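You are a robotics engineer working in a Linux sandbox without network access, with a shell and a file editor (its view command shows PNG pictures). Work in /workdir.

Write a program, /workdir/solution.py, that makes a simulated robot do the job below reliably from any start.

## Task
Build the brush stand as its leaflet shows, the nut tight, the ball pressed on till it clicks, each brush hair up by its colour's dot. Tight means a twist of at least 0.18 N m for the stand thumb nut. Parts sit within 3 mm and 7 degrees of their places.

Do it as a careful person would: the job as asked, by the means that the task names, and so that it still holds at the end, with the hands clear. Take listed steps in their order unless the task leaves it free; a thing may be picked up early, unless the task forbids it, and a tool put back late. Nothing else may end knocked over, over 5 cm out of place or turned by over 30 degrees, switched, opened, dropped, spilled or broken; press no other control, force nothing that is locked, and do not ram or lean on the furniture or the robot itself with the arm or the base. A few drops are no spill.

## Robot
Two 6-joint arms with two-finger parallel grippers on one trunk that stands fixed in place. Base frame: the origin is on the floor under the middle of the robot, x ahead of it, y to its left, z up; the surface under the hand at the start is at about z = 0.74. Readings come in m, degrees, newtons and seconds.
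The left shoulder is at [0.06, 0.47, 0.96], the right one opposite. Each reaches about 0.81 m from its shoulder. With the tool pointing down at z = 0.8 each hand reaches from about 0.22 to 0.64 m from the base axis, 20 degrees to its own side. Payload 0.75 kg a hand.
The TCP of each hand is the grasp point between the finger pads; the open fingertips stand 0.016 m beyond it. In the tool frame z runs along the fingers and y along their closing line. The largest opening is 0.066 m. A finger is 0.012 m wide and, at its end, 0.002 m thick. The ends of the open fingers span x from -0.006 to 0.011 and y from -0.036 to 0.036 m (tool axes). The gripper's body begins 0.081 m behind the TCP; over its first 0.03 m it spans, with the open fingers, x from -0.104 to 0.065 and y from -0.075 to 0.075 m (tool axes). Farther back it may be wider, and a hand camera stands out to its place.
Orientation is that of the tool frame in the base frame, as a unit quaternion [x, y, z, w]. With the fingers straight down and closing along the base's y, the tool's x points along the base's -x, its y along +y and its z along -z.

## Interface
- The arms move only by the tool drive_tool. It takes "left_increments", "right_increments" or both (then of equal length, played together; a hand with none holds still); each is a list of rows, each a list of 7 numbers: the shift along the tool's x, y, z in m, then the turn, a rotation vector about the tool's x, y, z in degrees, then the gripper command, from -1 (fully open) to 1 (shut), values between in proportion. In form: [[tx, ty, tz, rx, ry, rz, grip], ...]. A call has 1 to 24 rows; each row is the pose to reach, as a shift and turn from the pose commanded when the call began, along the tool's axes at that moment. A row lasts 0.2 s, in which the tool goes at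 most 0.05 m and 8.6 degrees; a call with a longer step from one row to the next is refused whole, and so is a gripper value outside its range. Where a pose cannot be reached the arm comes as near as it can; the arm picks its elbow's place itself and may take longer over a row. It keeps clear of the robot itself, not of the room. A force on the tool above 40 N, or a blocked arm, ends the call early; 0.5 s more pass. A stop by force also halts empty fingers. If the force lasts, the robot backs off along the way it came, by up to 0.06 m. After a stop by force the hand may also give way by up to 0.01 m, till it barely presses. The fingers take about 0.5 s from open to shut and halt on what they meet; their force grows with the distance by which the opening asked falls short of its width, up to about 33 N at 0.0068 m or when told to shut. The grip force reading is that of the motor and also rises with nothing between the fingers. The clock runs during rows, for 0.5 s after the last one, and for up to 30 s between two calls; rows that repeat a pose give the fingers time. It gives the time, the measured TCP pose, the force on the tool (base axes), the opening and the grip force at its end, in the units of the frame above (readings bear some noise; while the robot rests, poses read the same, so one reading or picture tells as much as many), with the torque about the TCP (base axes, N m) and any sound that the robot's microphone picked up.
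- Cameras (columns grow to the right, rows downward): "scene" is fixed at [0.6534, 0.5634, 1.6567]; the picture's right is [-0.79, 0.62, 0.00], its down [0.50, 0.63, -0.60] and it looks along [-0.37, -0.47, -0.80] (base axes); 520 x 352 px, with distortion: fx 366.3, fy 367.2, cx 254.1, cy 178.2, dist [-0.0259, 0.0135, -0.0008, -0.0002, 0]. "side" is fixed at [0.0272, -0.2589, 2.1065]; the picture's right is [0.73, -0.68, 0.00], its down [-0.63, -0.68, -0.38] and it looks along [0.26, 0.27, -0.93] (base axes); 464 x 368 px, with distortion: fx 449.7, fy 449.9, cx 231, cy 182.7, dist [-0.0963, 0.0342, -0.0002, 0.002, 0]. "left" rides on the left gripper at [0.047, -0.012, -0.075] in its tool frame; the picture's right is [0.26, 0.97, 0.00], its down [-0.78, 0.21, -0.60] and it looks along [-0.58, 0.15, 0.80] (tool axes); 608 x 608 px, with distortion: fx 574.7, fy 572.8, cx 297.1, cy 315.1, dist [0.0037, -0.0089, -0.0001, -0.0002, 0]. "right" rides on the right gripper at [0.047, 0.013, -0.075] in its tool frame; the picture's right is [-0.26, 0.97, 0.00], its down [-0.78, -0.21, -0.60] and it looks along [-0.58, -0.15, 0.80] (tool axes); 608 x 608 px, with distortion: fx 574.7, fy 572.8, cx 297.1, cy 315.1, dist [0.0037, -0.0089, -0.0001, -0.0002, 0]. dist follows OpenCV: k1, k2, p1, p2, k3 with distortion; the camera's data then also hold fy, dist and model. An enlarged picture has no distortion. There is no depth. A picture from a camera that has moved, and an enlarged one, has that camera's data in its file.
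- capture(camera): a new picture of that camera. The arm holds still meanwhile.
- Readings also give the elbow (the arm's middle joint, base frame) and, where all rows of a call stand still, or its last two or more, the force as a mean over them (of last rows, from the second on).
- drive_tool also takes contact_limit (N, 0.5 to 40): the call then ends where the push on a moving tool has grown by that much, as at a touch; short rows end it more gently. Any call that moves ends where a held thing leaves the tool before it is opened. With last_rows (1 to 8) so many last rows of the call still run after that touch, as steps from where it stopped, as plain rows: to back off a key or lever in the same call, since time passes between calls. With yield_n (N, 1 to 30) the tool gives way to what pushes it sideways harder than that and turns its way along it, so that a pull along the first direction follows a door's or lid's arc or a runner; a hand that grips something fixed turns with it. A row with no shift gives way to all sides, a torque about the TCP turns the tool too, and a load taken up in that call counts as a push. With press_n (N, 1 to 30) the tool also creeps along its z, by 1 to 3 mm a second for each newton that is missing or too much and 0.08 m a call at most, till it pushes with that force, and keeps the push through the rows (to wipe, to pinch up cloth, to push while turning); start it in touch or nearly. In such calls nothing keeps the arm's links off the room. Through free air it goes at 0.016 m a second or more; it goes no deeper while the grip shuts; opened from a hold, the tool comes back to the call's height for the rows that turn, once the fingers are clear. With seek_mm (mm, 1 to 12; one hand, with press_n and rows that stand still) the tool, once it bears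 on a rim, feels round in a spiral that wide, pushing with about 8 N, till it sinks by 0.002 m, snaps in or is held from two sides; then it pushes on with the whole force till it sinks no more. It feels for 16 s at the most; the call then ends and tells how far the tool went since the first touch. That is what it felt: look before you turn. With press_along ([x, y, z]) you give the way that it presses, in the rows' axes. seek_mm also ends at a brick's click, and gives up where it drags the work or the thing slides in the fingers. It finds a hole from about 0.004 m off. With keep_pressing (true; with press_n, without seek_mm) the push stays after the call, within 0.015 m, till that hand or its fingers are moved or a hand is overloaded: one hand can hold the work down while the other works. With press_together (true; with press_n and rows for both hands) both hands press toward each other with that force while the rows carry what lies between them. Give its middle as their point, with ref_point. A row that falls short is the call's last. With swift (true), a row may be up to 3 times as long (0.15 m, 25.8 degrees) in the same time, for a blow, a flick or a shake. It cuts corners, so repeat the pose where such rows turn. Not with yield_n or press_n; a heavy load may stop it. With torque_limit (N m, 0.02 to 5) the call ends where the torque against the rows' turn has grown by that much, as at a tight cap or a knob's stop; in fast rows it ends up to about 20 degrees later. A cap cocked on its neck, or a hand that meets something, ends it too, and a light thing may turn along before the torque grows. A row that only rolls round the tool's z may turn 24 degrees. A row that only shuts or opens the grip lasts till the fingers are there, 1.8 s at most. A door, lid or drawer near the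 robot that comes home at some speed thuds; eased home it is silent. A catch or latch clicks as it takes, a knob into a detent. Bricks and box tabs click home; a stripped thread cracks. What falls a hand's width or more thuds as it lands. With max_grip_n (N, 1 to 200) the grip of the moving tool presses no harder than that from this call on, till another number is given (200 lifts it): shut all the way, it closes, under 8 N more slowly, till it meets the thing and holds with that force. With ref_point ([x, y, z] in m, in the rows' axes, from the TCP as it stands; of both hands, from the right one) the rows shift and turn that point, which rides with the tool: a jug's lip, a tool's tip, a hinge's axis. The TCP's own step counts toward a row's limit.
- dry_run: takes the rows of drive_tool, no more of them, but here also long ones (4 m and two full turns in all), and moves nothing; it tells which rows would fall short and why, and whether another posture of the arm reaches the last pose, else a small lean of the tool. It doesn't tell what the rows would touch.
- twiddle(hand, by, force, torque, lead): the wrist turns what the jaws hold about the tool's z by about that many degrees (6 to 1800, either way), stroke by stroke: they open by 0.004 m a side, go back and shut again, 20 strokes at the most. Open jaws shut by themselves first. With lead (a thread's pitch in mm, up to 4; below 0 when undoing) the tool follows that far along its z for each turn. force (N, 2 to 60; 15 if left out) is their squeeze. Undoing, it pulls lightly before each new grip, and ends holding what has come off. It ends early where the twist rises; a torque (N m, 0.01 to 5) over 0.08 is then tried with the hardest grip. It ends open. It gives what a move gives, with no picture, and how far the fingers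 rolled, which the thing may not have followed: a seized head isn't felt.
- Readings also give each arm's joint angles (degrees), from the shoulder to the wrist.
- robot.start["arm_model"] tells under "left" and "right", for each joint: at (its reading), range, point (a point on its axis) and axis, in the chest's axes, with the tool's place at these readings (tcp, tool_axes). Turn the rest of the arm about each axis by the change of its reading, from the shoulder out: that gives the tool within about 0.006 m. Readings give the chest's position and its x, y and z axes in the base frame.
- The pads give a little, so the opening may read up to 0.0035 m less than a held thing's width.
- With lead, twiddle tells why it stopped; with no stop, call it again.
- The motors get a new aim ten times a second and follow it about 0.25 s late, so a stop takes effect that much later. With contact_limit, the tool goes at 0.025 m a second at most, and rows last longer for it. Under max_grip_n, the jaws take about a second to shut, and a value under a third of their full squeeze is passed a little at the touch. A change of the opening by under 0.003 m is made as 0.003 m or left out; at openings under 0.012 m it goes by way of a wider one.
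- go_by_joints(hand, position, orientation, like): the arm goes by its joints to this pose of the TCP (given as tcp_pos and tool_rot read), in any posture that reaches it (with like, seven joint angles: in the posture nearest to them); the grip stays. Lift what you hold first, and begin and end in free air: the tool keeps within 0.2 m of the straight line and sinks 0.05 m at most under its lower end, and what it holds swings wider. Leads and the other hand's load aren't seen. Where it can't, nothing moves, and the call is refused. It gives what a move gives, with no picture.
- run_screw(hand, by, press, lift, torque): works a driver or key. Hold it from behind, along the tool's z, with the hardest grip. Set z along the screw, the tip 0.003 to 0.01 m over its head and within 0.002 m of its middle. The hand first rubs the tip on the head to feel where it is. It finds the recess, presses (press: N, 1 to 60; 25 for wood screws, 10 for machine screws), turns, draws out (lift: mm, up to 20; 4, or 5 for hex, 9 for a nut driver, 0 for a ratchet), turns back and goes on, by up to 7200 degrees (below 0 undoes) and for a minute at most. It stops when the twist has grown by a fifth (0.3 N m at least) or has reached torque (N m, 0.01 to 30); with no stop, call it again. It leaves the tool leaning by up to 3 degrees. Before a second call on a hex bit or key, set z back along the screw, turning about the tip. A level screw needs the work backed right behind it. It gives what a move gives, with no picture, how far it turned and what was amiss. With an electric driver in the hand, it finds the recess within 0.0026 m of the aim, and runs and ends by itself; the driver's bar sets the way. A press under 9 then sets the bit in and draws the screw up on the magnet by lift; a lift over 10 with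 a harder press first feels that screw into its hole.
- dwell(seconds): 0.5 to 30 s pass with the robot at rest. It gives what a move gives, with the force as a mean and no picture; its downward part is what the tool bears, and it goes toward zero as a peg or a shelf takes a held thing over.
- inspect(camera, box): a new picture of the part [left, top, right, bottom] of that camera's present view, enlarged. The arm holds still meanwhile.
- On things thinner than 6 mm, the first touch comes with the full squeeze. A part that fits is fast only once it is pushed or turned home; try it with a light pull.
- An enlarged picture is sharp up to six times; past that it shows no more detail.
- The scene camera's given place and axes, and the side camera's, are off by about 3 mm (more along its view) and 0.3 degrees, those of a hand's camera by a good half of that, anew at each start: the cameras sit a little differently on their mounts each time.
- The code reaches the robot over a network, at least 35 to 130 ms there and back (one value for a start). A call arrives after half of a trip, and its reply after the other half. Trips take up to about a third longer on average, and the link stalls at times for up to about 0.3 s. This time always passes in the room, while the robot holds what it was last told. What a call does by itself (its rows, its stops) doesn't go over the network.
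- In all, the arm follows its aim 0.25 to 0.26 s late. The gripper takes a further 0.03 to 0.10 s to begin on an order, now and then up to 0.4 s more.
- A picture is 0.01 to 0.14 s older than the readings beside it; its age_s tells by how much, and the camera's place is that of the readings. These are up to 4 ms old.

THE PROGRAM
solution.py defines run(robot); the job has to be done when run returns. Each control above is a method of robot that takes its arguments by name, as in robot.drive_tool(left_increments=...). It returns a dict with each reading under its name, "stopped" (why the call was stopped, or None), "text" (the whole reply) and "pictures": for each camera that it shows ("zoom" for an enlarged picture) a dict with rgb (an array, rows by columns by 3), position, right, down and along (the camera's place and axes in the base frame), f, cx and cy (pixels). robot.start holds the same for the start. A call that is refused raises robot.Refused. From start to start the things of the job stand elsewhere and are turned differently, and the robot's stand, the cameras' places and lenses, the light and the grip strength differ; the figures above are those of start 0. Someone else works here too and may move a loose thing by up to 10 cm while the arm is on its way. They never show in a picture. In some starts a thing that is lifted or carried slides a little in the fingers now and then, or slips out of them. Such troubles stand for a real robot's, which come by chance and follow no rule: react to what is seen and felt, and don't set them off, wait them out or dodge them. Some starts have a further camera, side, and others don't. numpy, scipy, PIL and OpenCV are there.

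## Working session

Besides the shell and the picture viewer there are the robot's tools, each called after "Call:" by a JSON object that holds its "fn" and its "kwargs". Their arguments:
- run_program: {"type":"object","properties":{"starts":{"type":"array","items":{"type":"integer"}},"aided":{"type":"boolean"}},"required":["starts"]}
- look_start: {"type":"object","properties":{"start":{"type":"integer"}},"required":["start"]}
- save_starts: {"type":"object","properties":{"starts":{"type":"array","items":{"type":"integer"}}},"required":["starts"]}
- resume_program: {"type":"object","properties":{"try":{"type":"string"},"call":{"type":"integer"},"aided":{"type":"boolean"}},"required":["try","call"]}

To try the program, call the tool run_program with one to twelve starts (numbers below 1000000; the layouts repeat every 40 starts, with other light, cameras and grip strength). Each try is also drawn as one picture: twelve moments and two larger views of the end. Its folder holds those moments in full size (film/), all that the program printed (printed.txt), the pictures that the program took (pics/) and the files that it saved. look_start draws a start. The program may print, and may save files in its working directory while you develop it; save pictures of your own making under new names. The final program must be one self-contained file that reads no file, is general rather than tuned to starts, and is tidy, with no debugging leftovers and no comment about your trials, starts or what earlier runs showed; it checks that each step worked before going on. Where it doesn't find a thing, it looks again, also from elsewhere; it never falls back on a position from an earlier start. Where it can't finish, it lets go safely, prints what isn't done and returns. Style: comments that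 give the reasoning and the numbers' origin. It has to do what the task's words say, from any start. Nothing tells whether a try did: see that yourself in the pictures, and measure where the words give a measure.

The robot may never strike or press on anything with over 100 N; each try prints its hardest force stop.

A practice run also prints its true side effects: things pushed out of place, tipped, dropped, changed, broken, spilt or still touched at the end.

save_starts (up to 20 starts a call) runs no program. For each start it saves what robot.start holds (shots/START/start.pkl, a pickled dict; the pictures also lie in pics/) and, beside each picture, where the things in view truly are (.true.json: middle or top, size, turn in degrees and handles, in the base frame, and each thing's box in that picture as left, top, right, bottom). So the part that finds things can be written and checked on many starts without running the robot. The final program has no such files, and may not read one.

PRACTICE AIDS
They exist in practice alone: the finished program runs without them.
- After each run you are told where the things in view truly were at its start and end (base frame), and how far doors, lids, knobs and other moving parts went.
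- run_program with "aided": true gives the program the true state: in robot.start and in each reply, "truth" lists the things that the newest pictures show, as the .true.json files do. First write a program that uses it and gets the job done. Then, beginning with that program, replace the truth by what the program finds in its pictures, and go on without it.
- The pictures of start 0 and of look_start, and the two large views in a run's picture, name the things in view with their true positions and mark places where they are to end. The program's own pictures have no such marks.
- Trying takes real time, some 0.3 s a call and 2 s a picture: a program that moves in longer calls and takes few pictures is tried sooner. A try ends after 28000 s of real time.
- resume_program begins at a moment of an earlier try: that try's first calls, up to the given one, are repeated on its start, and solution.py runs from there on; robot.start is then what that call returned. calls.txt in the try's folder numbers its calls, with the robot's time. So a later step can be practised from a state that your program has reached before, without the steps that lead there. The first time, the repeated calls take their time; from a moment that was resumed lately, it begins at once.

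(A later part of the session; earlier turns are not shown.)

```bash
cd /workdir && cat src/f_kit.py src/g_finding.py
```

```text
# ---------------------------------------------------------------------------
# The kit. Sizes are in mm, measured in enlarged pictures from several sides.
# ---------------------------------------------------------------------------

TABLE = 0.740
MAT = TABLE + 12 * MM
TIGHT = 0.18
ROD_TOP = 146 * MM
POST_SHOULDER = 115 * MM
HOLE_RING = 40 * MM
# The sockets' floor is 3 mm above the underside of their disc, which sits at 44 mm.
SOCKET_FLOOR = 47 * MM
BOARD_SIDES = (0.33, 0.80)
BOARD_GREY = np.array([128.0, 135.0, 133.0])
# The leaflet is an A3 tent card whose face leans back by 35 degrees.
LEAFLET_SIDES = (0.297, 0.42)
LEAFLET_LEAN = 35 * DEG

# The dots, anticlockwise from above as on the leaflet.
COLOURS = ("white", "black", "purple", "blue", "green", "yellow", "orange", "red")
# A paint is: hue and its spread (degrees), least and most saturation, least and most value.
PAINTS = {
    "white": (0, 180, 0.0, 0.14, 0.64, 2.0),
    "black": (0, 180, 0.0, 0.50, 0.0, 0.33),
    "purple": (270, 22, 0.35, 1.0, 0.15, 2.0),
    "blue": (222, 22, 0.40, 1.0, 0.15, 2.0),
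    "green": (125, 30, 0.35, 1.0, 0.15, 2.0),
    "yellow": (52, 11, 0.58, 1.0, 0.35, 2.0),
    "orange": (26, 12, 0.66, 1.0, 0.45, 2.0),
    "red": (0, 12, 0.50, 1.0, 0.28, 2.0),
    "brown": (22, 11, 0.22, 0.64, 0.12, 0.62),
    "brass": (45, 14, 0.45, 1.0, 0.20, 2.0),
    "wood": (48, 26, 0.16, 0.60, 0.45, 2.0),
    "grey": (0, 180, 0.0, 0.16, 0.3, 2.0),
}


class Part(Thing):
    """A loose part.

    width is its diameter where it is gripped, and floor the height in it down
    to which the fingertips go. slants are the angles between the fingers and
    its axis at which it can be fitted, best first. rests are the leans of its
    axis at which it comes to rest. drop is how far above its seat it is let go.
    A reversible part fits either way up, and a keyed one has a square hole.
    """

    def __init__(self, name, shape, paint, width, floor, slants, rests=(0,), drop=0, reversible=False, keyed=False):
        super().__init__(name, shape, paint=paint)
        self.width, self.floor, self.drop = width * MM, floor * MM, drop * MM
        self.slants, self.rests = slants, np.array(rests) * DEG
        self.reversible, self.keyed = reversible, keyed
        self.coat = shape.skin
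        self.slender = shape.height > 10 * shape.radius
        self.seat = None
        self.fitted = False
        self.doubtful = not self.slender

    def either_way(self):
        """Its pose and, if it is reversible, the same with the other end taken as its top."""
        return [self.frame] + [self.frame @ pose(about_y(math.pi), self.shape.height * Z)] * self.reversible


def foot_shape():
    # The white dot is a mere outline and the rim is rounded, so neither gives a clear edge.
    dots = station_circles(65 * MM, 14.2 * MM, 6.9 * MM, 24)[1:]
    post = [line(a, b, 24) for a, b in zip(square(5 * MM, 14 * MM), square(5 * MM, POST_SHOULDER))]
    return Turned([(0, 0), (76, 0), (76, 14), (4.9, 14), (4.9, 115), (2.9, 118), (2.9, 145), (2, 146), (0, 146)],
                  dots + post, slice(5, None))


def hubbed(rim, height, marks=()):
    """A dish or disc round the hub that they all have, with its square hole."""
    profile = [(5, 0), *rim, (12.5, rim[-1][1]), (12.5, height), (5, height)]
    return Turned(profile, square_edges(5.25 * MM, height * MM) + list(marks), slice(1, -1))


def tube(outer, inner, height):
    return Turned([(inner, 0), (outer, 0), (outer, height), (inner, height)])


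def ball_shape():
    """It is turned in six bands, and can rest on each; its hole is in the flat one."""
    marks = [circle(0 * Z, 7 * MM, 30), circle(0 * Z, 4.3 * MM, 20), circle(1.2 * MM * Z, 3.2 * MM, 20)]
    return Turned([(0, 9), (3.2, 9), (3.2, 1.2), (4.3, 0), (7, 0), (10.5, 4), (12, 10), (10.5, 16), (6.5, 20.5), (0, 22)],
                  marks, smooth=True)


def brush_shape(ferrule):
    """All handles swell alike over their length, which ends where the ferrule begins."""
    handle = [(radius, share * ferrule) for radius, share in
              ((2.2, 0.003), (3.25, 0.25), (4.4, 0.5), (4.8, 0.62), (5.0, 0.76), (4.85, 0.86), (4.45, 0.93), (3.8, 1))]
    return Turned([(0, 0), *handle, (3.7, 175), (0, 190)], [circle(ferrule * MM * Z, 3.8 * MM, 20)], slice(0, 9), rims=False)


def furniture():
    """The table, and the robot's own deck with the 25 mm by which the robot keeps clear of it."""
    return [Thing("table", Slab((1.0, 1.6, 0.1)), pose(position=(0.7, 0, TABLE - 0.05)), close=True),
            Thing("deck", Block((0.4, 1.3, 0.1)), pose(position=(-0.01, 0, 0.808)))]


def board_fixtures(board):
    """The board, given the middle of its top, and what is fixed on it."""
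    blocks = [("far rack", (30, 210, 35), (30, -256)), ("near rack", (30, 210, 35), (-60, -256)),
              ("washer's rest", (32, 7, 8), (-110, 45)), ("peg", (14, 14, 12), (45, 135))]
    things = [Thing(name, Block(np.array(sides) * MM), board @ pose(position=np.r_[place, sides[2] / 2] * MM), paint="wood")
              for name, sides, place in blocks]
    return things + [Thing("board", Slab((*BOARD_SIDES, 0.04)), shifted(board, -0.02 * Z), close=True)]


def rack_holes(board):
    return apply(board, [(x * MM, (-256 + 55 * k) * MM, 0) for x in (30, -60) for k in (-1.5, -0.5, 0.5, 1.5)])


def stack_parts():
    """What goes on the post, in the leaflet's order, each seated on the one before."""
    nut = Turned([(3.35, 0), (7.5, 0), (7.5, 5), (13, 5), (13, 13), (12, 14), (3.35, 14)])
    parts = [
        Part("drip dish", hubbed([(54, 0), (56, 8), (53.5, 8), (51, 3)], 16),
             "white", 25, 5.5, (50, 55, 45), keyed=True),
        Part("short sleeve", tube(11.5, 7.55, 14), "black", 23, 3, (48, 55, 42), (0, 90, 35), reversible=True),
        Part("socket disc", hubbed([(50, 0), (50, 11)], 23, station_circles(HOLE_RING, 11 * MM, 5.15 * MM)),
             "wood", 25, 13.5, (32, 25, 40, 50), keyed=True),
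        Part("long sleeve", tube(11.5, 7.55, 34), "black", 23, 16, (25, 15, 35, 45, 55), (0, 90, 35), reversible=True),
        Part("guide disc", hubbed([(50, 0), (50, 5.2), (49.3, 6)], 18, station_circles(HOLE_RING, 6 * MM, 5.7 * MM)),
             "brown", 25, 8.5, (25, 15, 35, 45, 55), keyed=True),
        Part("washer", tube(11, 3.5, 3), "red", 22, -1, (10, 18, 26, 35), drop=2.2, reversible=True),
        Part("thumb nut", nut, "brass", 26, 2, (18, 26, 35, 45), (0, 42, 90, 180), drop=5.6),
        Part("ball", ball_shape(), "brown", 24, 3, (10, 18, 26, 35, 45), (0, 49, 76, 104, 132, 167), drop=2),
    ]
    height = 14 * MM
    for part in parts:
        part.seat = pose(position=height * Z)
        height += part.shape.height
    # The ball does not reach the nut, for its hole is only 9 mm deep.
    parts[-1].seat = pose(position=(ROD_TOP - 9 * MM) * Z)
    return parts


def brush_parts():
    ferrules = dict(white=137, black=134.5, purple=142, blue=145.5, green=139.5, yellow=144, orange=148, red=151.5)
    brushes = [Part(f"{colour} brush", brush_shape(ferrules[colour]), colour, 10, 108, (45, 35, 55, 65, 78, 88),
                    (0, 89), drop=2) for colour in COLOURS]
    for index, brush in enumerate(brushes):
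        brush.seat = pose(position=station(index, HOLE_RING, SOCKET_FLOOR))
        brush.coat = brush.coat[brush.coat[:, 2] < (ferrules[COLOURS[index]] + 1) * MM]
    return brushes


# ---------------------------------------------------------------------------
# Finding things
# ---------------------------------------------------------------------------

CELL = 2.5 * MM


def find_dots(view):
    """The coloured dots that show on white ground: (place on the foot, pixel)."""
    least = view.rgb.min(2)
    ground = cv2.morphologyEx(least, cv2.MORPH_CLOSE, np.ones((51, 51)))
    spots = ((least < 0.68 * ground) & (view.free > 0)).astype(np.uint8)
    dots = []
    for outline in cv2.findContours(spots, cv2.RETR_LIST, cv2.CHAIN_APPROX_NONE)[0]:
        if len(outline) < 16:
            continue
        centre, sides, _ = cv2.fitEllipse(outline)
        size = max(sides) / view.scale(view.at_height(centre, MAT + 14 * MM))
        if not 9 * MM < size < 18 * MM or cv2.contourArea(outline) < 0.92 * math.pi * sides[0] * sides[1] / 4:
            continue
        white = np.median(view.colours(centre + 1.4 * (outline[:, 0] - centre)), axis=0)
        hue, saturation, _ = hsv(255 * view.colours(np.array(centre)) / np.maximum(white, 1))
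        if hsv(white)[1] < 0.42:
            index = 1 if saturation < 0.25 else min(range(2, 8), key=lambda k: abs(wrap(hue - PAINTS[COLOURS[k]][0], 360)))
            dots.append((station(index, 65 * MM, 14 * MM), centre))
    return dots


def find_foot(shape, view):
    """A fit of the foot in one view, begun from its dots; or None."""
    dots = find_dots(view)
    if len(dots) < 4:
        return None
    places, pixels = (np.array(column) for column in zip(*dots))
    seen = view.at_height(pixels, MAT + 14 * MM)
    guesses = []
    for a, b in itertools.combinations(range(len(dots)), 2):
        rotation = about_z(heading(seen[a] - seen[b]) - heading(places[a] - places[b]))
        frame = pose(rotation, (seen[a] + seen[b] - rotation @ (places[a] + places[b])) / 2)
        guesses.append((frame, np.linalg.norm(apply(frame, places) - seen, axis=1) < 14 * MM))
    frame, good = max(guesses, key=lambda guess: guess[1].sum())
    if good.sum() < 4:
        return None
    doubt = np.array([0.03] * 3 + [3 * DEG] * 3)

    def misfit(step):
        return np.r_[(view.pixels(apply(nudged(frame, step * doubt), places[good])) - pixels[good]).ravel(), step]

    fit = Fit(shape, nudged(frame, least_squares(misfit, np.zeros(6)).x * doubt), [view], doubt, pivot=0 * Z, reach=4)
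    return fit if fit.support > 0.55 else None


class Sighting:
    """The foot as one picture shows it, for calibrating that picture's arm."""

    def __init__(self, view, fit):
        self.view, self.frame = view, fit.frame
        self.from_camera = inverse(view.frame) @ fit.frame
        lever = np.eye(6)
        lever[:3, 3:] = np.cross(np.eye(3), fit.frame[:3, 3] - view.eye).T
        # Readings are steady to 0.1 mm and about a milliradian.
        noise = lever @ np.diag([0.12 * MM] * 3 + [0.0007] * 3) ** 2 @ lever.T
        self.weight = np.linalg.inv(np.linalg.cholesky(fit.covariance + noise))

    def misfit(self, foot):
        arm = self.view.arm
        seen = arm.corrected(self.view.reported, self.view.joints) @ arm.true_mount @ self.from_camera
        return self.weight @ difference(seen, foot)


def calibrate(arms, sightings):
    """Set the arms' errors so that all sightings agree on one level foot: (its pose, each one's misfit)."""
    def foot(values):
        return pose(about_z(values[2]), (values[0], values[1], MAT))

    def misfit(values):
        for arm, errors in zip(arms, values[3:].reshape(len(arms), -1)):
            arm.set_errors(errors * ERROR_SIZES)
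        return np.concatenate([values[3:]] + [sighting.misfit(foot(values)) for sighting in sightings])

    last = sightings[-1].frame
    guess = np.concatenate([last[:2, 3], [heading(last[:, 0])]] + [arm.errors / ERROR_SIZES for arm in arms])
    values = least_squares(misfit, guess, method="lm", xtol=1e-4).x
    return foot(values), np.linalg.norm(misfit(values)[len(values) - 3:].reshape(-1, 6), axis=1)


def votes(views, paint, points):
    """In what share of the views that show them these points have that paint."""
    shown, painted = np.zeros((2, *points.shape[:-1]), np.float32)
    for view in views:
        pixels = view.pixels(points)
        shown += (here := view.shows(pixels))
        painted[here] += view.painted(paint, pixels[here])
    return painted / (shown + 0.3)


def find_patch(views, paint, cells, pattern, yaws):
    """The level pose in which a pattern (weights for points about its origin) best matches the paint."""
    shares, patch = votes(views, paint, cells), grid((0.7, 1.0), CELL)
    found = []
    for yaw in yaws:
        scores = cv2.filter2D(shares, -1, np.float32(pattern(patch @ about_z(yaw))), borderType=cv2.BORDER_CONSTANT)
        found.append((scores.max(), pose(about_z(yaw), cells.reshape(-1, 3)[scores.argmax()])))
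    return max(found, key=first)[1]


def find_board(views, guess):
    """The middle of the board's top: a grey rectangle with wood all round it."""
    def pattern(points):
        beyond = (abs(points[..., :2]) - np.divide(BOARD_SIDES, 2)).max(-1)
        return np.clip(-beyond / CELL, -1, 1) * (abs(beyond) < 0.02)

    return find_patch(views, "grey", guess[:3, 3] + grid((0.6, 1.1), CELL), pattern,
                      heading(guess[:, 0]) + np.arange(-20, 20, 0.5) * DEG)


def find_leaflet(views, board):
    """The leaflet's face, from its lower edge: the line behind the board where the table turns white."""
    def pattern(points):
        beyond = np.maximum(-points[..., 0], abs(points[..., 1]) - LEAFLET_SIDES[1] / 2)
        return np.clip(-beyond / CELL, -1, 1) * (abs(beyond) < 0.02) * (points[..., 0] < 0.03)

    cells = apply(board, (0.31, 0, TABLE - MAT)) + grid((0.3, 1.1), CELL)
    edge = find_patch(views, "white", cells, pattern, np.arange(-40, 40) * DEG)
    return Thing("leaflet", Block((*LEAFLET_SIDES, 0.02)),
                 edge @ pose(about_y(LEAFLET_LEAN - math.pi / 2)) @ pose(position=(LEAFLET_SIDES[0] / 2, 0, -0.01)))


def ground(points, things):
    """These points, dropped onto whatever level thing is under them."""
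    heights = [thing.frame[2, 3] + thing.shape.top(apply(inverse(thing.frame), points))
               for thing in things if thing.axis[2] > 0.99]
    return points + (np.max(heights, axis=0, initial=TABLE) - points[..., 2])[..., None] * Z


def taken_up(points, things):
    """Which points lie in or within 2 mm of one of the things."""
    near = np.zeros(points.shape[:-1], bool)
    for thing in things:
        near |= thing.shape.distance(apply(inverse(thing.frame), points)) < 2 * MM
    return near


def clash(a, b):
    """Whether two things can't both be where they are: one reaches 5 mm into the other, or lies mostly in it."""
    for one, other in ((a, b), (b, a)):
        if isinstance(one.shape, Turned):
            distances = other.shape.distance(apply(inverse(other.frame) @ one.frame, one.shape.skin))
            if distances.min() < -5 * MM or one.paint == other.paint and np.median(distances) < 3 * MM:
                return True
    return False


def clearest(views, points, others):
    """The views in the order of how fully and from how near they show these points."""
    return sorted(views, key=lambda view: norm(view.eye - points[0]) - view.sees(points, others).mean())


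def resting(shape, rotation, spot):
    """The pose of a shape so turned that lies with its middle over this spot."""
    frame = pose(rotation, spot) @ pose(position=-shape.middle)
    return shifted(frame, (spot[2] - apply(frame, shape.skin)[:, 2].min()) * Z)


def rest_turns(part, step):
    """The ways in which a part may be turned when at rest."""
    for lean in part.rests:
        span = 90 if part.keyed else 1 if lean % math.pi == 0 else 180 if part.reversible and lean > 1 else 360
        for azimuth in range(0, span, step):
            yield about_z(azimuth * DEG) @ about_y(lean)


def likeness(part, frame, views, others):
    """How well a pose explains the views that show it, by paint and by edges: from 0 to about 1."""
    scores = []
    for view in clearest(views, apply(frame, part.coat[::len(part.coat) // 20]), others)[:8]:
        hull = cv2.convexHull(np.float32(view.pixels(apply(frame, part.coat))), returnPoints=False)[:, 0]
        rim = around(part.coat[hull], 60)[0]
        core = rim * Z if part.slender else part.shape.middle
        seen = view.sees(apply(frame, core + 0.7 * (rim - core)), others)
        if seen.mean() > (0.25 if part.slender else 0.6):
            inner, outer, outside = (view.painted(part.paint, view.pixels(apply(frame, core + share * (rim - core))))
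                                     [seen].mean() for share in (0.5, 0.8, 1.8 if part.slender else 1.3))
            edges = 2 * match(part.shape, frame, view, 2 * MM, others)[0]
            scores.append(edges * (0.3 + 0.35 * (inner + outer)) * (1 - 0.5 * outside))
    return sum(scores) / (len(scores) + 0.4)


def find_compact(part, views, cells, others):
    """Guesses of a part's pose on these cells of the ground: where its paint shows, its outline is tried."""
    def tries(spot, view, step):
        return sorted((match(shape, resting(shape, rotation, spot), view, 0.8 * shape.size, others, Z)
                       for rotation in rest_turns(part, step if shape.mesh is None else 360)), key=first, reverse=True)

    shape, spots = part.shape, []
    shares = votes(views, part.paint, cells + shape.middle)
    shares[taken_up(cells, [thing for thing in others if thing.paint == part.paint])] *= 0.3
    # A patch counts for less where its paint goes on all round it.
    size = 2 * round(0.7 * shape.radius / CELL) + 1
    density = cv2.blur(shares, (size, size)) - 0.7 * cv2.blur(shares, (3 * size, 3 * size))
    while (best := density.max()) > 0.22 and len(spots) < (120 if part.keyed else 12):
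        row, column = divmod(int(density.argmax()), density.shape[1])
        cv2.circle(density, (column, row), round(shape.size / CELL), 0, -1)
        spot = cells[row, column]
        clear = clearest(views, circle(spot + shape.middle, 1.5 * shape.radius, 8)[0], others)
        spots.append((tries(spot, clear[0], 45)[0][0] * (1 + best), spot, clear))
    for _, spot, clear in sorted(spots, key=first, reverse=True)[:4]:
        for _, guess in tries(spot, clear[0], 15)[:2]:
            yield Fit(shape, guess, [view for view in clear if view.arm is clear[0].arm][:3],
                      [6 * MM] * 3 + [8 * DEG] * 3, others).frame


def streak_ends(paint, views):
    """Pairs of points between which a rod of this paint may run.

    A streak in a view spans a plane, and two such planes cut in a line.
    """
    streaks = []
    for view in views:
        for outline in cv2.findContours(view.painted(paint) * view.free, cv2.RETR_LIST, cv2.CHAIN_APPROX_SIMPLE)[0]:
            centre, (width, length), angle = cv2.minAreaRect(outline)
            if width > length:
                width, length, angle = length, width, angle + 90
            if length > max(25, 2.5 * width) and width > 4:
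                ends = view.rays(centre + np.outer((-0.5, 0.5), length * level((angle + 90) * DEG)[:2]))
                streaks.append([view.eye, unit(np.cross(*ends)), *ends])
    streaks = np.reshape(streaks, (-1, 4, 3))
    eyes, normals, rays = streaks[:, 0], streaks[:, 1], streaks[:, 2:]
    a, b = np.nonzero(abs(normals @ normals.T) < 0.97)
    ranges = ((eyes[b] - eyes[a]) * normals[b]).sum(1)[:, None] / ((rays[a] * normals[b, None]).sum(2) + 1e-9)
    ends = (eyes[a, None] + ranges[..., None] * rays[a])[((0.05 < ranges) & (ranges < 0.8)).all(1)]
    return np.vstack([ends, ends[:, ::-1]])


def find_slender(part, views, holes, others):
    """Guesses of a brush's pose: standing in one of the holes, or with its ferrule at the end of a streak."""
    length = part.coat[:, 2].max()
    ends = np.vstack([holes[:, None] + (0 * Z, length * Z), streak_ends(part.paint, views)])
    axes = unit(ends[:, 1] - ends[:, 0])
    tips = ends[:, 1] - length * axes
    points = tips[:, None] + np.linspace(0.25, 0.97, 10)[:, None] * length * axes[:, None]
    scores = np.zeros(len(tips))
    for view in views:
        aside = 9 * MM * unit(np.cross(axes[:, None], points - view.eye))
        on, left, right = (view.painted(part.paint, view.pixels(points + sense * aside)) for sense in (0, -1, 1))
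        scores += (view.shows(view.pixels(points)) * np.where(on, ~(left | right), -0.2)).sum(1)
    scores[(points[..., 2].min(1) < TABLE - 5 * MM) | (taken_up(points, others).mean(1) > 0.5)] = 0
    for among in (len(holes), None, None, None):
        if scores[best := scores[:among].argmax()] > 0:
            scores[np.linalg.norm(points - points[best], axis=2).max(1) < 8 * MM] = 0
            tip, axis = tips[best], axes[best]
            misses = np.linalg.norm(np.cross(holes - tip, axis), axis=1)
            if abs(axis[2]) > 0.99 and misses.min() < 10 * MM:
                axis = axis * np.sign(axis[2])
                tip = tip + axis * ((holes[misses.argmin()] - tip) @ axis)
            yield Fit(part.shape, pose(swing(Z, axis), tip), clearest(views, points[best], others)[:8],
                      [2 * MM] * 3 + [2 * DEG] * 3, others, reach=4).frame


def find_parts(parts, views, cells, holes, others):
    """Give those of the parts that the views show their poses: the surest first, and no two in one place."""
    cells, candidates = ground(cells, others), []
    for part in parts:
        frames = find_slender(part, views, holes, others) if part.slender else find_compact(part, views, cells, others)
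        candidates += [(likeness(part, frame, views, others), part, frame) for frame in frames]
    for score, part, frame in sorted(candidates, key=first, reverse=True):
        if score > 0.4 and part.frame is None:
            if not any(clash(Thing(part.name, part.shape, frame, paint=part.paint), thing) for thing in (*others, *parts) if thing.frame is not None):
                part.frame = frame


def aligned(part, frame, view, reach, others):
    """A guess slid to match one view: along the ground or, if that is seen edge on, across the line of sight."""
    steep = unit(apply(frame, part.shape.middle) - view.eye)[2] < -0.3 and not part.slender
    shift = (match(part.shape, frame, view, reach, others, Z if steep else None)[1] - frame)[:3, 3]
    # A brush's sides tell nothing about a shift along it.
    return shifted(frame, shift - part.slender * (shift @ frame[:3, 2]) * frame[:3, 2])


def matched(shape, guess, views, reach, others):
    """How well a guess can be slid to match each view by itself, in all, and the shift that each takes."""
    scores, frames = zip(*(match(shape, guess, view, reach, others) for view in views))
    return sum(scores), [(frame - guess)[:3, 3] for frame in frames]


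def examine(part, guess, views, others):
    """A part's pose from enlarged views of where it is guessed to be. Every way of resting is tried."""
    def fitted(frame, slips, lean):
        return Fit(shape, frame, views, [10 * MM] * 3 + [lean, lean, 5 * DEG], others, reach=7, slips=slips)

    def merit(fit):
        return fit.hits - 0.4 * fit.count - fit.slip ** 2

    shape = part.shape
    if part.slender:
        return fitted(guess, [(aligned(part, guess, view, 12 * MM, others) - guess)[:3, 3] for view in views], 5 * DEG).frame
    frames = [pose(rotation, apply(guess, shape.middle)) @ pose(position=-shape.middle)
              for rotation in (guess[:3, :3], *rest_turns(part, 15))]
    tries = [(*matched(shape, frame, views, 14 * MM, others), frame) for frame in frames]
    fits = [fitted(frame, slips, 1e-4) for _, slips, frame in sorted(tries[1:], key=first, reverse=True)[:16]]
    best = max(fits, key=merit)
    # It may also lean on something. A ring of eight holes leaves such a disc's turn unsure by 45 degrees.
    odd = [fitted(frame, matched(shape, frame, views, 14 * MM, others)[1], 10 * DEG) for frame in (best.frame, guess)]
    frame = max(odd, key=merit).frame @ pose(about_z(45 * DEG))
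    odd.append(fitted(frame, matched(shape, frame, views, 3 * MM, others)[1], 10 * DEG))
    if merit(leaning := max(odd, key=merit)) > merit(best) + 0.15 * best.count:
        return leaning.frame
    seated = resting(shape, best.frame[:3, :3], ground(apply(best.frame, shape.middle), others))
    return seated if abs(seated - best.frame)[2, 3] < 2.5 * MM else best.frame
```

```bash
cd /workdir && cat src/h_planning.py src/i_bench.py
```

```text
# ---------------------------------------------------------------------------
# Choosing an arm and a grip that suit both ends of a move
# ---------------------------------------------------------------------------

# The pads pinch a part's axis 6 mm behind the fingertips.
PINCH = 6 * MM
# From this far back along the fingers the camera sees a part above the fingertips.
BACK_OFF = 45 * MM

# slant is the angle in degrees between the fingers and the part's axis, and floor the
# height in the part of the fingertips' lower corner. In a shallow grip that corner
# stays 1.3 mm inside the part's outline, so that one lying flat can be taken.
Grip = collections.namedtuple("Grip", "slant floor shallow")


@functools.lru_cache(maxsize=None)
def holding(part, azimuth, grip):
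    """The tool's pose in the frame of a part that it holds from this azimuth."""
    sine, cosine = abs(math.sin(grip.slant * DEG)), abs(math.cos(grip.slant * DEG))
    depth, floor = PINCH, grip.floor
    if grip.shallow:
        floor = max(floor, 1.3 * MM)
        if part.slender:
            depth = (np.interp(floor, *part.shape.profile.T[::-1]) - 1.3 * MM - 5.6 * MM * cosine) / max(sine, 0.5)
    height = floor + depth * cosine + 5.6 * MM * sine
    return pose(tool_axes(azimuth * DEG, grip.slant * DEG), height * Z) @ pose(position=(-FINGER_MIDDLE, 0, depth - FINGER_TIP))


def behind(tool, distance):
    return tool @ pose(position=-distance * Z)


def strain(path):
    """How unfit postures are for fine work: near full stretch, wrist nearly straight, or much twisted."""
    path = np.array(path)
    return (max(0, 3 - path[:, 2].min() / (20 * DEG)) + max(0, 2.5 - abs(path[:, 4]).min() / (10 * DEG))
            + 0.15 * abs(path[:, 3]).max() + 0.1 * abs(path[:, 5]).max())


class Stance:
    """A posture that holds a part at rest, with the ways from there upward and back along the fingers."""

    def __init__(self, arm, part, frame, azimuth, grip, joints, lift, things):
        self.arm, self.part, self.frame, self.azimuth, self.grip = arm, part, frame, azimuth, grip
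        self.hold, self.joints, self.lift, self.things = holding(part, azimuth, grip), joints, lift, things
        self.strain = strain([joints])
        self.above = self.behind = self.opening = None

    def crowding(self):
        """The cost of these ways, with the best opening of the fingers; infinite if there is no room.

        It is worked out only when asked for, and sets the ways' ends and the opening.
        """
        arm, tool = self.arm, self.frame @ self.hold
        # In a shallow grip the fingertips are meant to touch the ground.
        margin = -0.8 * MM if self.grip.shallow else 1 * MM
        if gap(arm.balls(self.joints, self.part.width), self.things) < margin:
            return math.inf
        up, back = (arm.straight(self.joints, goal, 15 * MM) for goal in (shifted(tool, self.lift * Z), behind(tool, BACK_OFF)))
        if not (up and back):
            return math.inf
        self.above, self.behind, path = up[-1], back[-1], [self.joints, *back, *up]
        close = [thing for thing in self.things if thing.close] + [Thing("itself", self.part.shape, self.frame)]
        strangers = [thing for thing in self.things if not thing.close]
        least = math.inf
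        for play, cost in ((14 * MM, 0), (7 * MM, 0.7)):
            room = 12 * MM
            for joints in path:
                balls = arm.balls(joints, self.part.width + play)
                room = min(room, gap(balls, strangers)) if gap(balls, close) > margin else -1
                if room < margin + 1 * MM:
                    break
            else:
                if (cost := cost + 3 * (1 - room / (12 * MM))) < least:
                    least, self.opening = cost, self.part.width + play
            if least <= 0.7:
                break
        return least + strain(path) - self.strain

    def needs(self, part, frame):
        """Whether the arm needs the room that a part would take in this pose."""
        things = [Thing(part.name, part.shape, frame)]
        return any(gap(self.arm.balls(joints, self.opening), things) < 12 * MM for joints in (self.joints, self.above, self.behind))


def headroom(part, frame, things):
    """How far above this pose a part is clear, by 3 mm, of the post or hole that it stands on or in."""
    tops = ground(frame[:3, 3] + grid((18 * MM, 18 * MM), 3 * MM), things)[..., 2]
    return max(tops.max() - apply(frame, part.shape.skin)[:, 2].min(), 0) + 3 * MM


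def stances(arms, part, frames, grips):
    """All stances within reach for a part in one of these poses, the fingers level or pointing down."""
    found, things = [], [thing for thing in arms[0].obstacles() if thing is not part]
    for frame in frames:
        lift = max(headroom(part, frame, things) + 14 * MM, 30 * MM)
        for grip, azimuth in itertools.product(grips, range(0, 360, 10)):
            tool = frame @ holding(part, azimuth, grip)
            if tool[2, 2] < 0.05:
                found += [Stance(arm, part, frame, azimuth, grip, joints, lift, things)
                          for arm in arms for joints in arm.solutions(tool)]
    return found


def best_move(starts, ends):
    """The best two stances, one of each, that have the same grip; None if there are none."""
    pairs, alike = [], collections.defaultdict(list)
    for end in ends:
        alike[end.arm, end.grip].append(end)
    for start in starts:
        for end in alike[start.arm, start.grip]:
            if not start.part.keyed or (start.azimuth - end.azimuth) % 90 == 0:
                effort = 0.5 * start.strain + end.strain + 0.1 * abs(start.joints - end.joints).sum()
                pairs.append((effort + 0.03 * abs(end.grip.slant - end.part.slants[0]), start, end))
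    least, best = math.inf, None
    for cost, start, end in sorted(pairs, key=first):
        if cost < least and cost + end.crowding < least and cost + end.crowding + start.crowding < least:
            least, best = cost + end.crowding + start.crowding, (start, end)
    return best


def vantage(arm, points, screens, wish, avoid=()):
    """A posture from which the camera sees these points past the screens.

    wish gives the cost of a direction of view, and avoid is room to be left free.
    """
    target, options, things = np.mean(points, axis=0), [], [*arm.surroundings(), *avoid]
    for distance, azimuth, tilt in itertools.product((0.17, 0.22, 0.28, 0.36), range(-75, 76, 15), (-15, 0, 15, 30, 42)):
        tool = arm.looking(target, distance, heading(target - arm.shoulder) + azimuth * DEG, tilt * DEG)
        if (joints := arm.reach(tool)) is not None:
            eye = (tool @ arm.mount)[:3, 3]
            options.append((wish(unit(target - eye)) + 3 * distance + 0.05 * abs(joints - arm.joints).sum(), joints, eye))
    least, best = math.inf, None
    for cost, joints, eye in sorted(options, key=first):
        if cost < least:
            sights = [np.pad(np.linspace(point, eye, 60)[4:], ((0, 0), (0, 1))) for point in points]
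            cost += 3 * np.mean([gap(sight, screens) < 2 * MM for sight in sights])
            if cost < least and gap(arm.balls(joints), things) > 20 * MM:
                least, best = cost, joints
    if best is None:
        raise Trouble(f"the {arm.side} arm has nowhere to look from")
    return best


# ---------------------------------------------------------------------------
# The bench: what is where, and the looking that keeps this true
# ---------------------------------------------------------------------------

class Bench:
    def __init__(self, robot):
        self.robot = robot
        self.foot = Thing("foot", foot_shape(), close=True, paint="white")
        self.foot_doubtful = False
        self.stack, self.brushes = stack_parts(), brush_parts()
        self.parts = self.stack + self.brushes
        _, _, self.sockets, _, self.guide, _, self.nut, self.ball = self.stack
        # Until the bench has been seen, all the room up to a standing brush's hair counts as taken.
        self.fixtures = [Thing("unknown", Block((1.0, 1.6, 0.2)), pose(position=(0.65, 0, TABLE + 0.105)))]
        self.board = None
        self.arms = left, right = [Arm(robot, side, self.obstacles) for side in ("left", "right")]
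        left.other, right.other = right, left
        self.chance = np.random.default_rng(0)

    def others(self, *but):
        return [thing for thing in (self.foot, *self.fixtures, *self.parts) if thing.frame is not None and thing not in but]

    def obstacles(self):
        return self.others(*(arm.load for arm in self.arms))

    def stand(self):
        return [self.foot] + [part for part in self.stack if part.fitted]

    def place_of(self, part):
        """Where a part belongs. A brush follows the holes, for the discs have some play on the post."""
        seat = self.foot.frame @ part.seat
        if not (part.slender and self.guide.fitted):
            return seat
        low, high = (min((apply(disc.frame, station(k, HOLE_RING, 3 * MM)) for k in range(8)),
                         key=lambda hole: norm(hole - seat[:3, 3])) for disc in (self.sockets, self.guide))
        return pose(None, (*(low + high)[:2] / 2, seat[2, 3]))

    def centre(self, part):
        """The post centres a part better than a picture can tell. Its turn stays as measured, and a nut's or ball's height."""
        place = self.place_of(part)[:3, 3]
        if part in (self.nut, self.ball):
            place[2] = part.frame[2, 3]
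        part.frame, part.close = pose(about_z(heading(part.frame[:, 0])), place), True

    def nearer_arm(self, point):
        """The arm nearer to a point, with its fingers out of the picture and the other arm out of its way."""
        arm = min(self.arms, key=lambda arm: norm(arm.shoulder - point))
        arm.other.park()
        arm.open()
        return arm

    # -- the survey

    def overlook(self, arm, target):
        """A picture of a place from high above, as steep as the arm can reach."""
        arm.open()
        for tilt in range(-15, 50, 10):
            joints = arm.reach(arm.looking(target, 0.42, heading(target - arm.shoulder), tilt * DEG))
            if joints is not None and gap(arm.balls(joints), arm.surroundings()) > 10 * MM:
                arm.travel(joints)
                break
        return arm.look()

    def sweep(self, arm, shift=0 * Z):
        """Overlapping pictures of an arm's half of the bench."""
        rows = (0.02, 0.18, 0.34) if arm.side == "left" else (-0.08, -0.22, -0.36)
        views = [self.overlook(arm, self.foot.frame[:3, 3] + shift * (1, arm.sign, 0) + (x, y, 0))
                 for k, y in enumerate(rows) for x in (-0.15, 0.08)[::(-1) ** k]]
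        arm.park()
        return views

    def circle_foot(self, arm):
        """Pictures of the foot from postures as unlike each other as can be had."""
        target, things, options = apply(self.foot.frame, 40 * MM * Z), arm.surroundings(), []
        for distance, azimuth, tilt, roll in self.chance.uniform((0.22, -50, 0, -60), (0.42, 50, 50, 60), (600, 4)):
            azimuth = heading(target - arm.shoulder) + azimuth * DEG
            joints = arm.reach(arm.looking(target, distance, azimuth, tilt * DEG, roll * DEG, row=-0.1))
            if joints is not None and gap(arm.balls(joints), things) > 20 * MM:
                options.append((distance, joints))
        if not options:
            raise Trouble(f"the {arm.side} arm can't get a view of the foot")
        options = np.array([joints for _, joints in sorted(options, key=first)[:60]])
        weights, chosen, views = (3, 3, 2, 1, 1, 1), [arm.joints], []
        for _ in range(8):
            chosen.append(options[cdist(options * weights, np.multiply(chosen, weights)).min(1).argmax()])
        for joints in sorted(chosen[1:], key=lambda joints: joints[3]):
            arm.travel(joints)
            views.append(arm.look())
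        return views

    def survey(self):
        """Calibrate both arms on the foot, whose dots make a good target, and find everything else."""
        views, sightings = [], []

        def take_in(new):
            views.extend(new)
            sightings.extend(Sighting(view, fit) for view in new if (fit := find_foot(self.foot.shape, view)))
            if sightings:
                self.foot.frame, _ = calibrate(self.arms, sightings)

        for arm in self.arms:
            arm.set_errors(0 * arm.errors)
            arm.park()
        for y, x in itertools.product((0, 0.25, -0.2), (0.5, 0.3)):
            if not sightings:
                take_in([self.overlook(self.arms[0], np.array([x, y, MAT]) + self.chance.uniform(-0.03, 0.03, 3))])
        if not sightings:
            raise Trouble("the foot is not to be seen")
        for arm in self.arms:
            take_in(self.circle_foot(arm))
            take_in(self.sweep(arm))
        # A sound sighting misfits by 2 to 5 standard deviations. A few worse ones
        # are bad fits; more of them mean that the foot was moved meanwhile.
        for _ in range(5):
            self.foot.frame, misfits = calibrate(self.arms, sightings)
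            if misfits.max() < 8:
                break
            del sightings[misfits.argmax()]
        if misfits.max() > 20 or any(sum(sighting.view.arm is arm for sighting in sightings) < 5 for arm in self.arms):
            raise Trouble("the views of the foot don't agree")
        # The foot stands 3 cm beyond the board's middle, unless it has been moved.
        self.board = self.foot.frame @ pose(position=-0.03 * X)
        for view in views:
            view.arm.mount_doubt = 1.5 * MM
            view.relocate()
            view.balance(self.board)
        self.board = find_board(views, self.board)
        self.fixtures = [*furniture(), *board_fixtures(self.board), find_leaflet(views, self.board)]
        self.find(self.parts, views)

    # -- finding things again

    def find(self, parts, views, sides=(0.54, 1.2)):
        """Look for parts on and round the board: the large ones first, for they may hide the small."""
        for view in views:
            view.balance(self.board)
        cells = apply(self.board, 0.03 * X) + grid(sides, CELL)
        holes = np.array([*rack_holes(self.board), *(self.place_of(brush)[:3, 3] for brush in self.brushes if self.guide.fitted)])
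        for kind in ((True, False), (False, True), (False, False)):
            find_parts([part for part in parts if (part.keyed, part.slender) == kind], views, cells, holes, self.others())

    def take_stock(self):
        """Find all loose parts anew, each time from somewhat other places. Those not seen keep their last place."""
        self.arms[1].park()
        shift = self.chance.uniform((-0.07, -0.04, 0), (0.07, 0.12, 0))
        views = [view for arm in self.arms for view in self.sweep(arm, shift)]
        before = {part: part.frame for part in self.parts if not part.fitted}
        for part in before:
            part.frame, part.doubtful = None, part.doubtful or not part.slender
        self.find(list(before), views, (0.62, 1.5))
        for part, frame in before.items():
            if part.frame is None:
                part.frame, part.doubtful = frame, True

    def views_round(self, points, radius, screens):
        """Three enlarged pictures of a place, from low down and from directions unlike each other."""
        def wish(direction):
            return 2 * abs(direction[2] + 0.55) + 4 * max((direction @ unit(middle - view.eye) for view in views), default=0)

        middle, views = np.mean(points, axis=0), []
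        arm = self.nearer_arm(middle)
        for _ in range(3):
            arm.travel(vantage(arm, points, screens, wish))
            views.append(arm.look_closely(middle, radius))
            views[-1].balance(self.board)
        return views

    def confirm(self, part):
        """Look closely where a part is believed to be. If it is there, take its exact pose; else forget its place."""
        guess, part.frame = part.frame, None
        if guess is None:
            return False
        others, part.frame = self.others(), guess
        points = apply(guess, [0.5 * part.shape.middle, 1.5 * part.shape.middle])
        views = self.views_round(points, part.shape.size + 18 * MM, others)
        frame = examine(part, guess, views, others)
        part.frame = frame if likeness(part, frame, views, others) > 0.4 else None
        return part.frame is not None

    def locate(self, part):
        """Find a part: where it was last, at its place, round about, or else anywhere on the bench."""
        last = self.place_of(part) if part.frame is None else part.frame
        if self.confirm(part):
            return
        if 0 < norm((last - self.place_of(part))[:2, 3]) < 10 * MM:
            part.frame = shifted(self.place_of(part), part.drop * Z)
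            if self.confirm(part):
                return
        spot = np.array([*last[:2, 3], MAT])
        arm = self.nearer_arm(spot)
        self.find([part], [self.overlook(arm, target) for target in circle(spot, 0.11, 5)[0]])
        if self.confirm(part):
            return
        self.take_stock()
        if not self.confirm(part):
            raise Trouble(f"the {part.name} is not to be seen")

    def locate_stand(self):
        """Find the foot again, with all that is on it, and see how the discs with the holes are turned."""
        stand = self.stand()
        riders = stand + [brush for brush in self.brushes if brush.fitted]

        def settle(frame):
            move = pose(about_z(heading(frame[:, 0])), (*frame[:2, 3], MAT)) @ inverse(self.foot.frame)
            for thing in riders:
                thing.frame = move @ thing.frame

        arm = self.nearer_arm(self.foot.middle)
        for target in circle(self.foot.middle, 0.06, 5)[0]:
            if fit := find_foot(Group(stand), self.overlook(arm, target)):
                settle(fit.frame)
                break
        views = self.views_round([apply(self.foot.frame, 55 * MM * Z)], 0.1, self.others(*riders))
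        fit = Fit(self.foot.shape, self.foot.frame, views, [3 * MM] * 3 + [1e-4, 1e-4, 3 * DEG], self.others(self.foot),
                  pivot=0 * Z, reach=14)
        if fit.support < 0.45:
            raise Trouble("the stand is not to be seen")
        settle(fit.frame)
        self.foot_doubtful = False
        for disc in (self.sockets, self.guide):
            if disc.fitted:
                disc.frame = Fit(disc.shape, disc.frame, views, [0.5 * MM] * 3 + [1e-4, 1e-4, 4 * DEG], self.others(disc), reach=10).frame
                self.centre(disc)

    # -- measuring from close by

    def measure(self, part, views, reach, doubt=(3 * MM, 3 * MM, 1.5 * MM)):
        """Refine the pose of a part at rest that is within reach of where it is believed to be."""
        others, lean = self.others(part), (2 if part.slender or part.keyed else 0.3) * DEG
        slips = [(aligned(part, part.frame, view, reach, others) - part.frame)[:3, 3] for view in views]
        fit = max((Fit(part.shape, part.frame, views, [*doubt, lean, lean, 5 * DEG], others, reach=10, slips=slips)
                   for slips in (0, slips)), key=lambda fit: fit.hits)
        # Where nothing is, grain and chance edges give a support of up to a third.
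        if fit.support < 0.42:
            raise Trouble(f"the {part.name} is not where it should be")
        part.frame = fit.frame

    def stand_shift(self, view):
        """How far from its known place a view shows the stand, which is the error left in that view's pose."""
        stand = self.stand()
        fit = Fit(Group(stand), self.foot.frame, [view], [0.5 * MM] * 3 + [1e-4] * 3, self.others(*stand), reach=10)
        shift = (fit.frame - self.foot.frame)[:3, 3]
        if fit.count > 100 and (fit.support < 0.35 or norm(shift[:2]) > 3 * MM):
            self.foot_doubtful = True
            raise Trouble("the stand has moved")
        return shift * (fit.hits > 60)

    def watch(self, arm, views):
        """Measure how the load sits in the hand; it may have slid or swivelled between the pads."""
        part, tool, others = arm.load, arm.tool, self.others(arm.load)
        pinch = apply(inverse(arm.in_hand), (FINGER_MIDDLE, 0, FINGER_TIP - PINCH))

        def fit_from(guess):
            return Fit(part.shape, guess, views, [1 * MM, 0.5 * MM, 1 * MM, 0.7 * DEG, 3 * DEG, 2 * DEG], others,
                       axes=tool[:3, :3], pivot=pinch, reach=10)

        fit = fit_from(tool @ arm.in_hand)
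        if fit.support < 0.75:
            # Each step swings the part's far end by about 3 mm.
            at_pinch, step = tool @ arm.in_hand @ pose(position=pinch), 3 * MM / part.shape.size * tool[:3, 1]
            guesses = [nudged(at_pinch, np.r_[0 * Z, k * step]) @ pose(position=-pinch) for k in range(-6, 7)]
            slid = max((fit_from(aligned(part, guess, views[-1], 8 * MM, others)) for guess in guesses), key=lambda fit: fit.hits)
            fit = slid if slid.hits > 1.15 * fit.hits else fit
        if fit.support < 0.42 or not arm.holds(part):
            raise Trouble(f"the {part.name} has slipped")
        part.frame, arm.in_hand = fit.frame, inverse(tool) @ fit.frame
```

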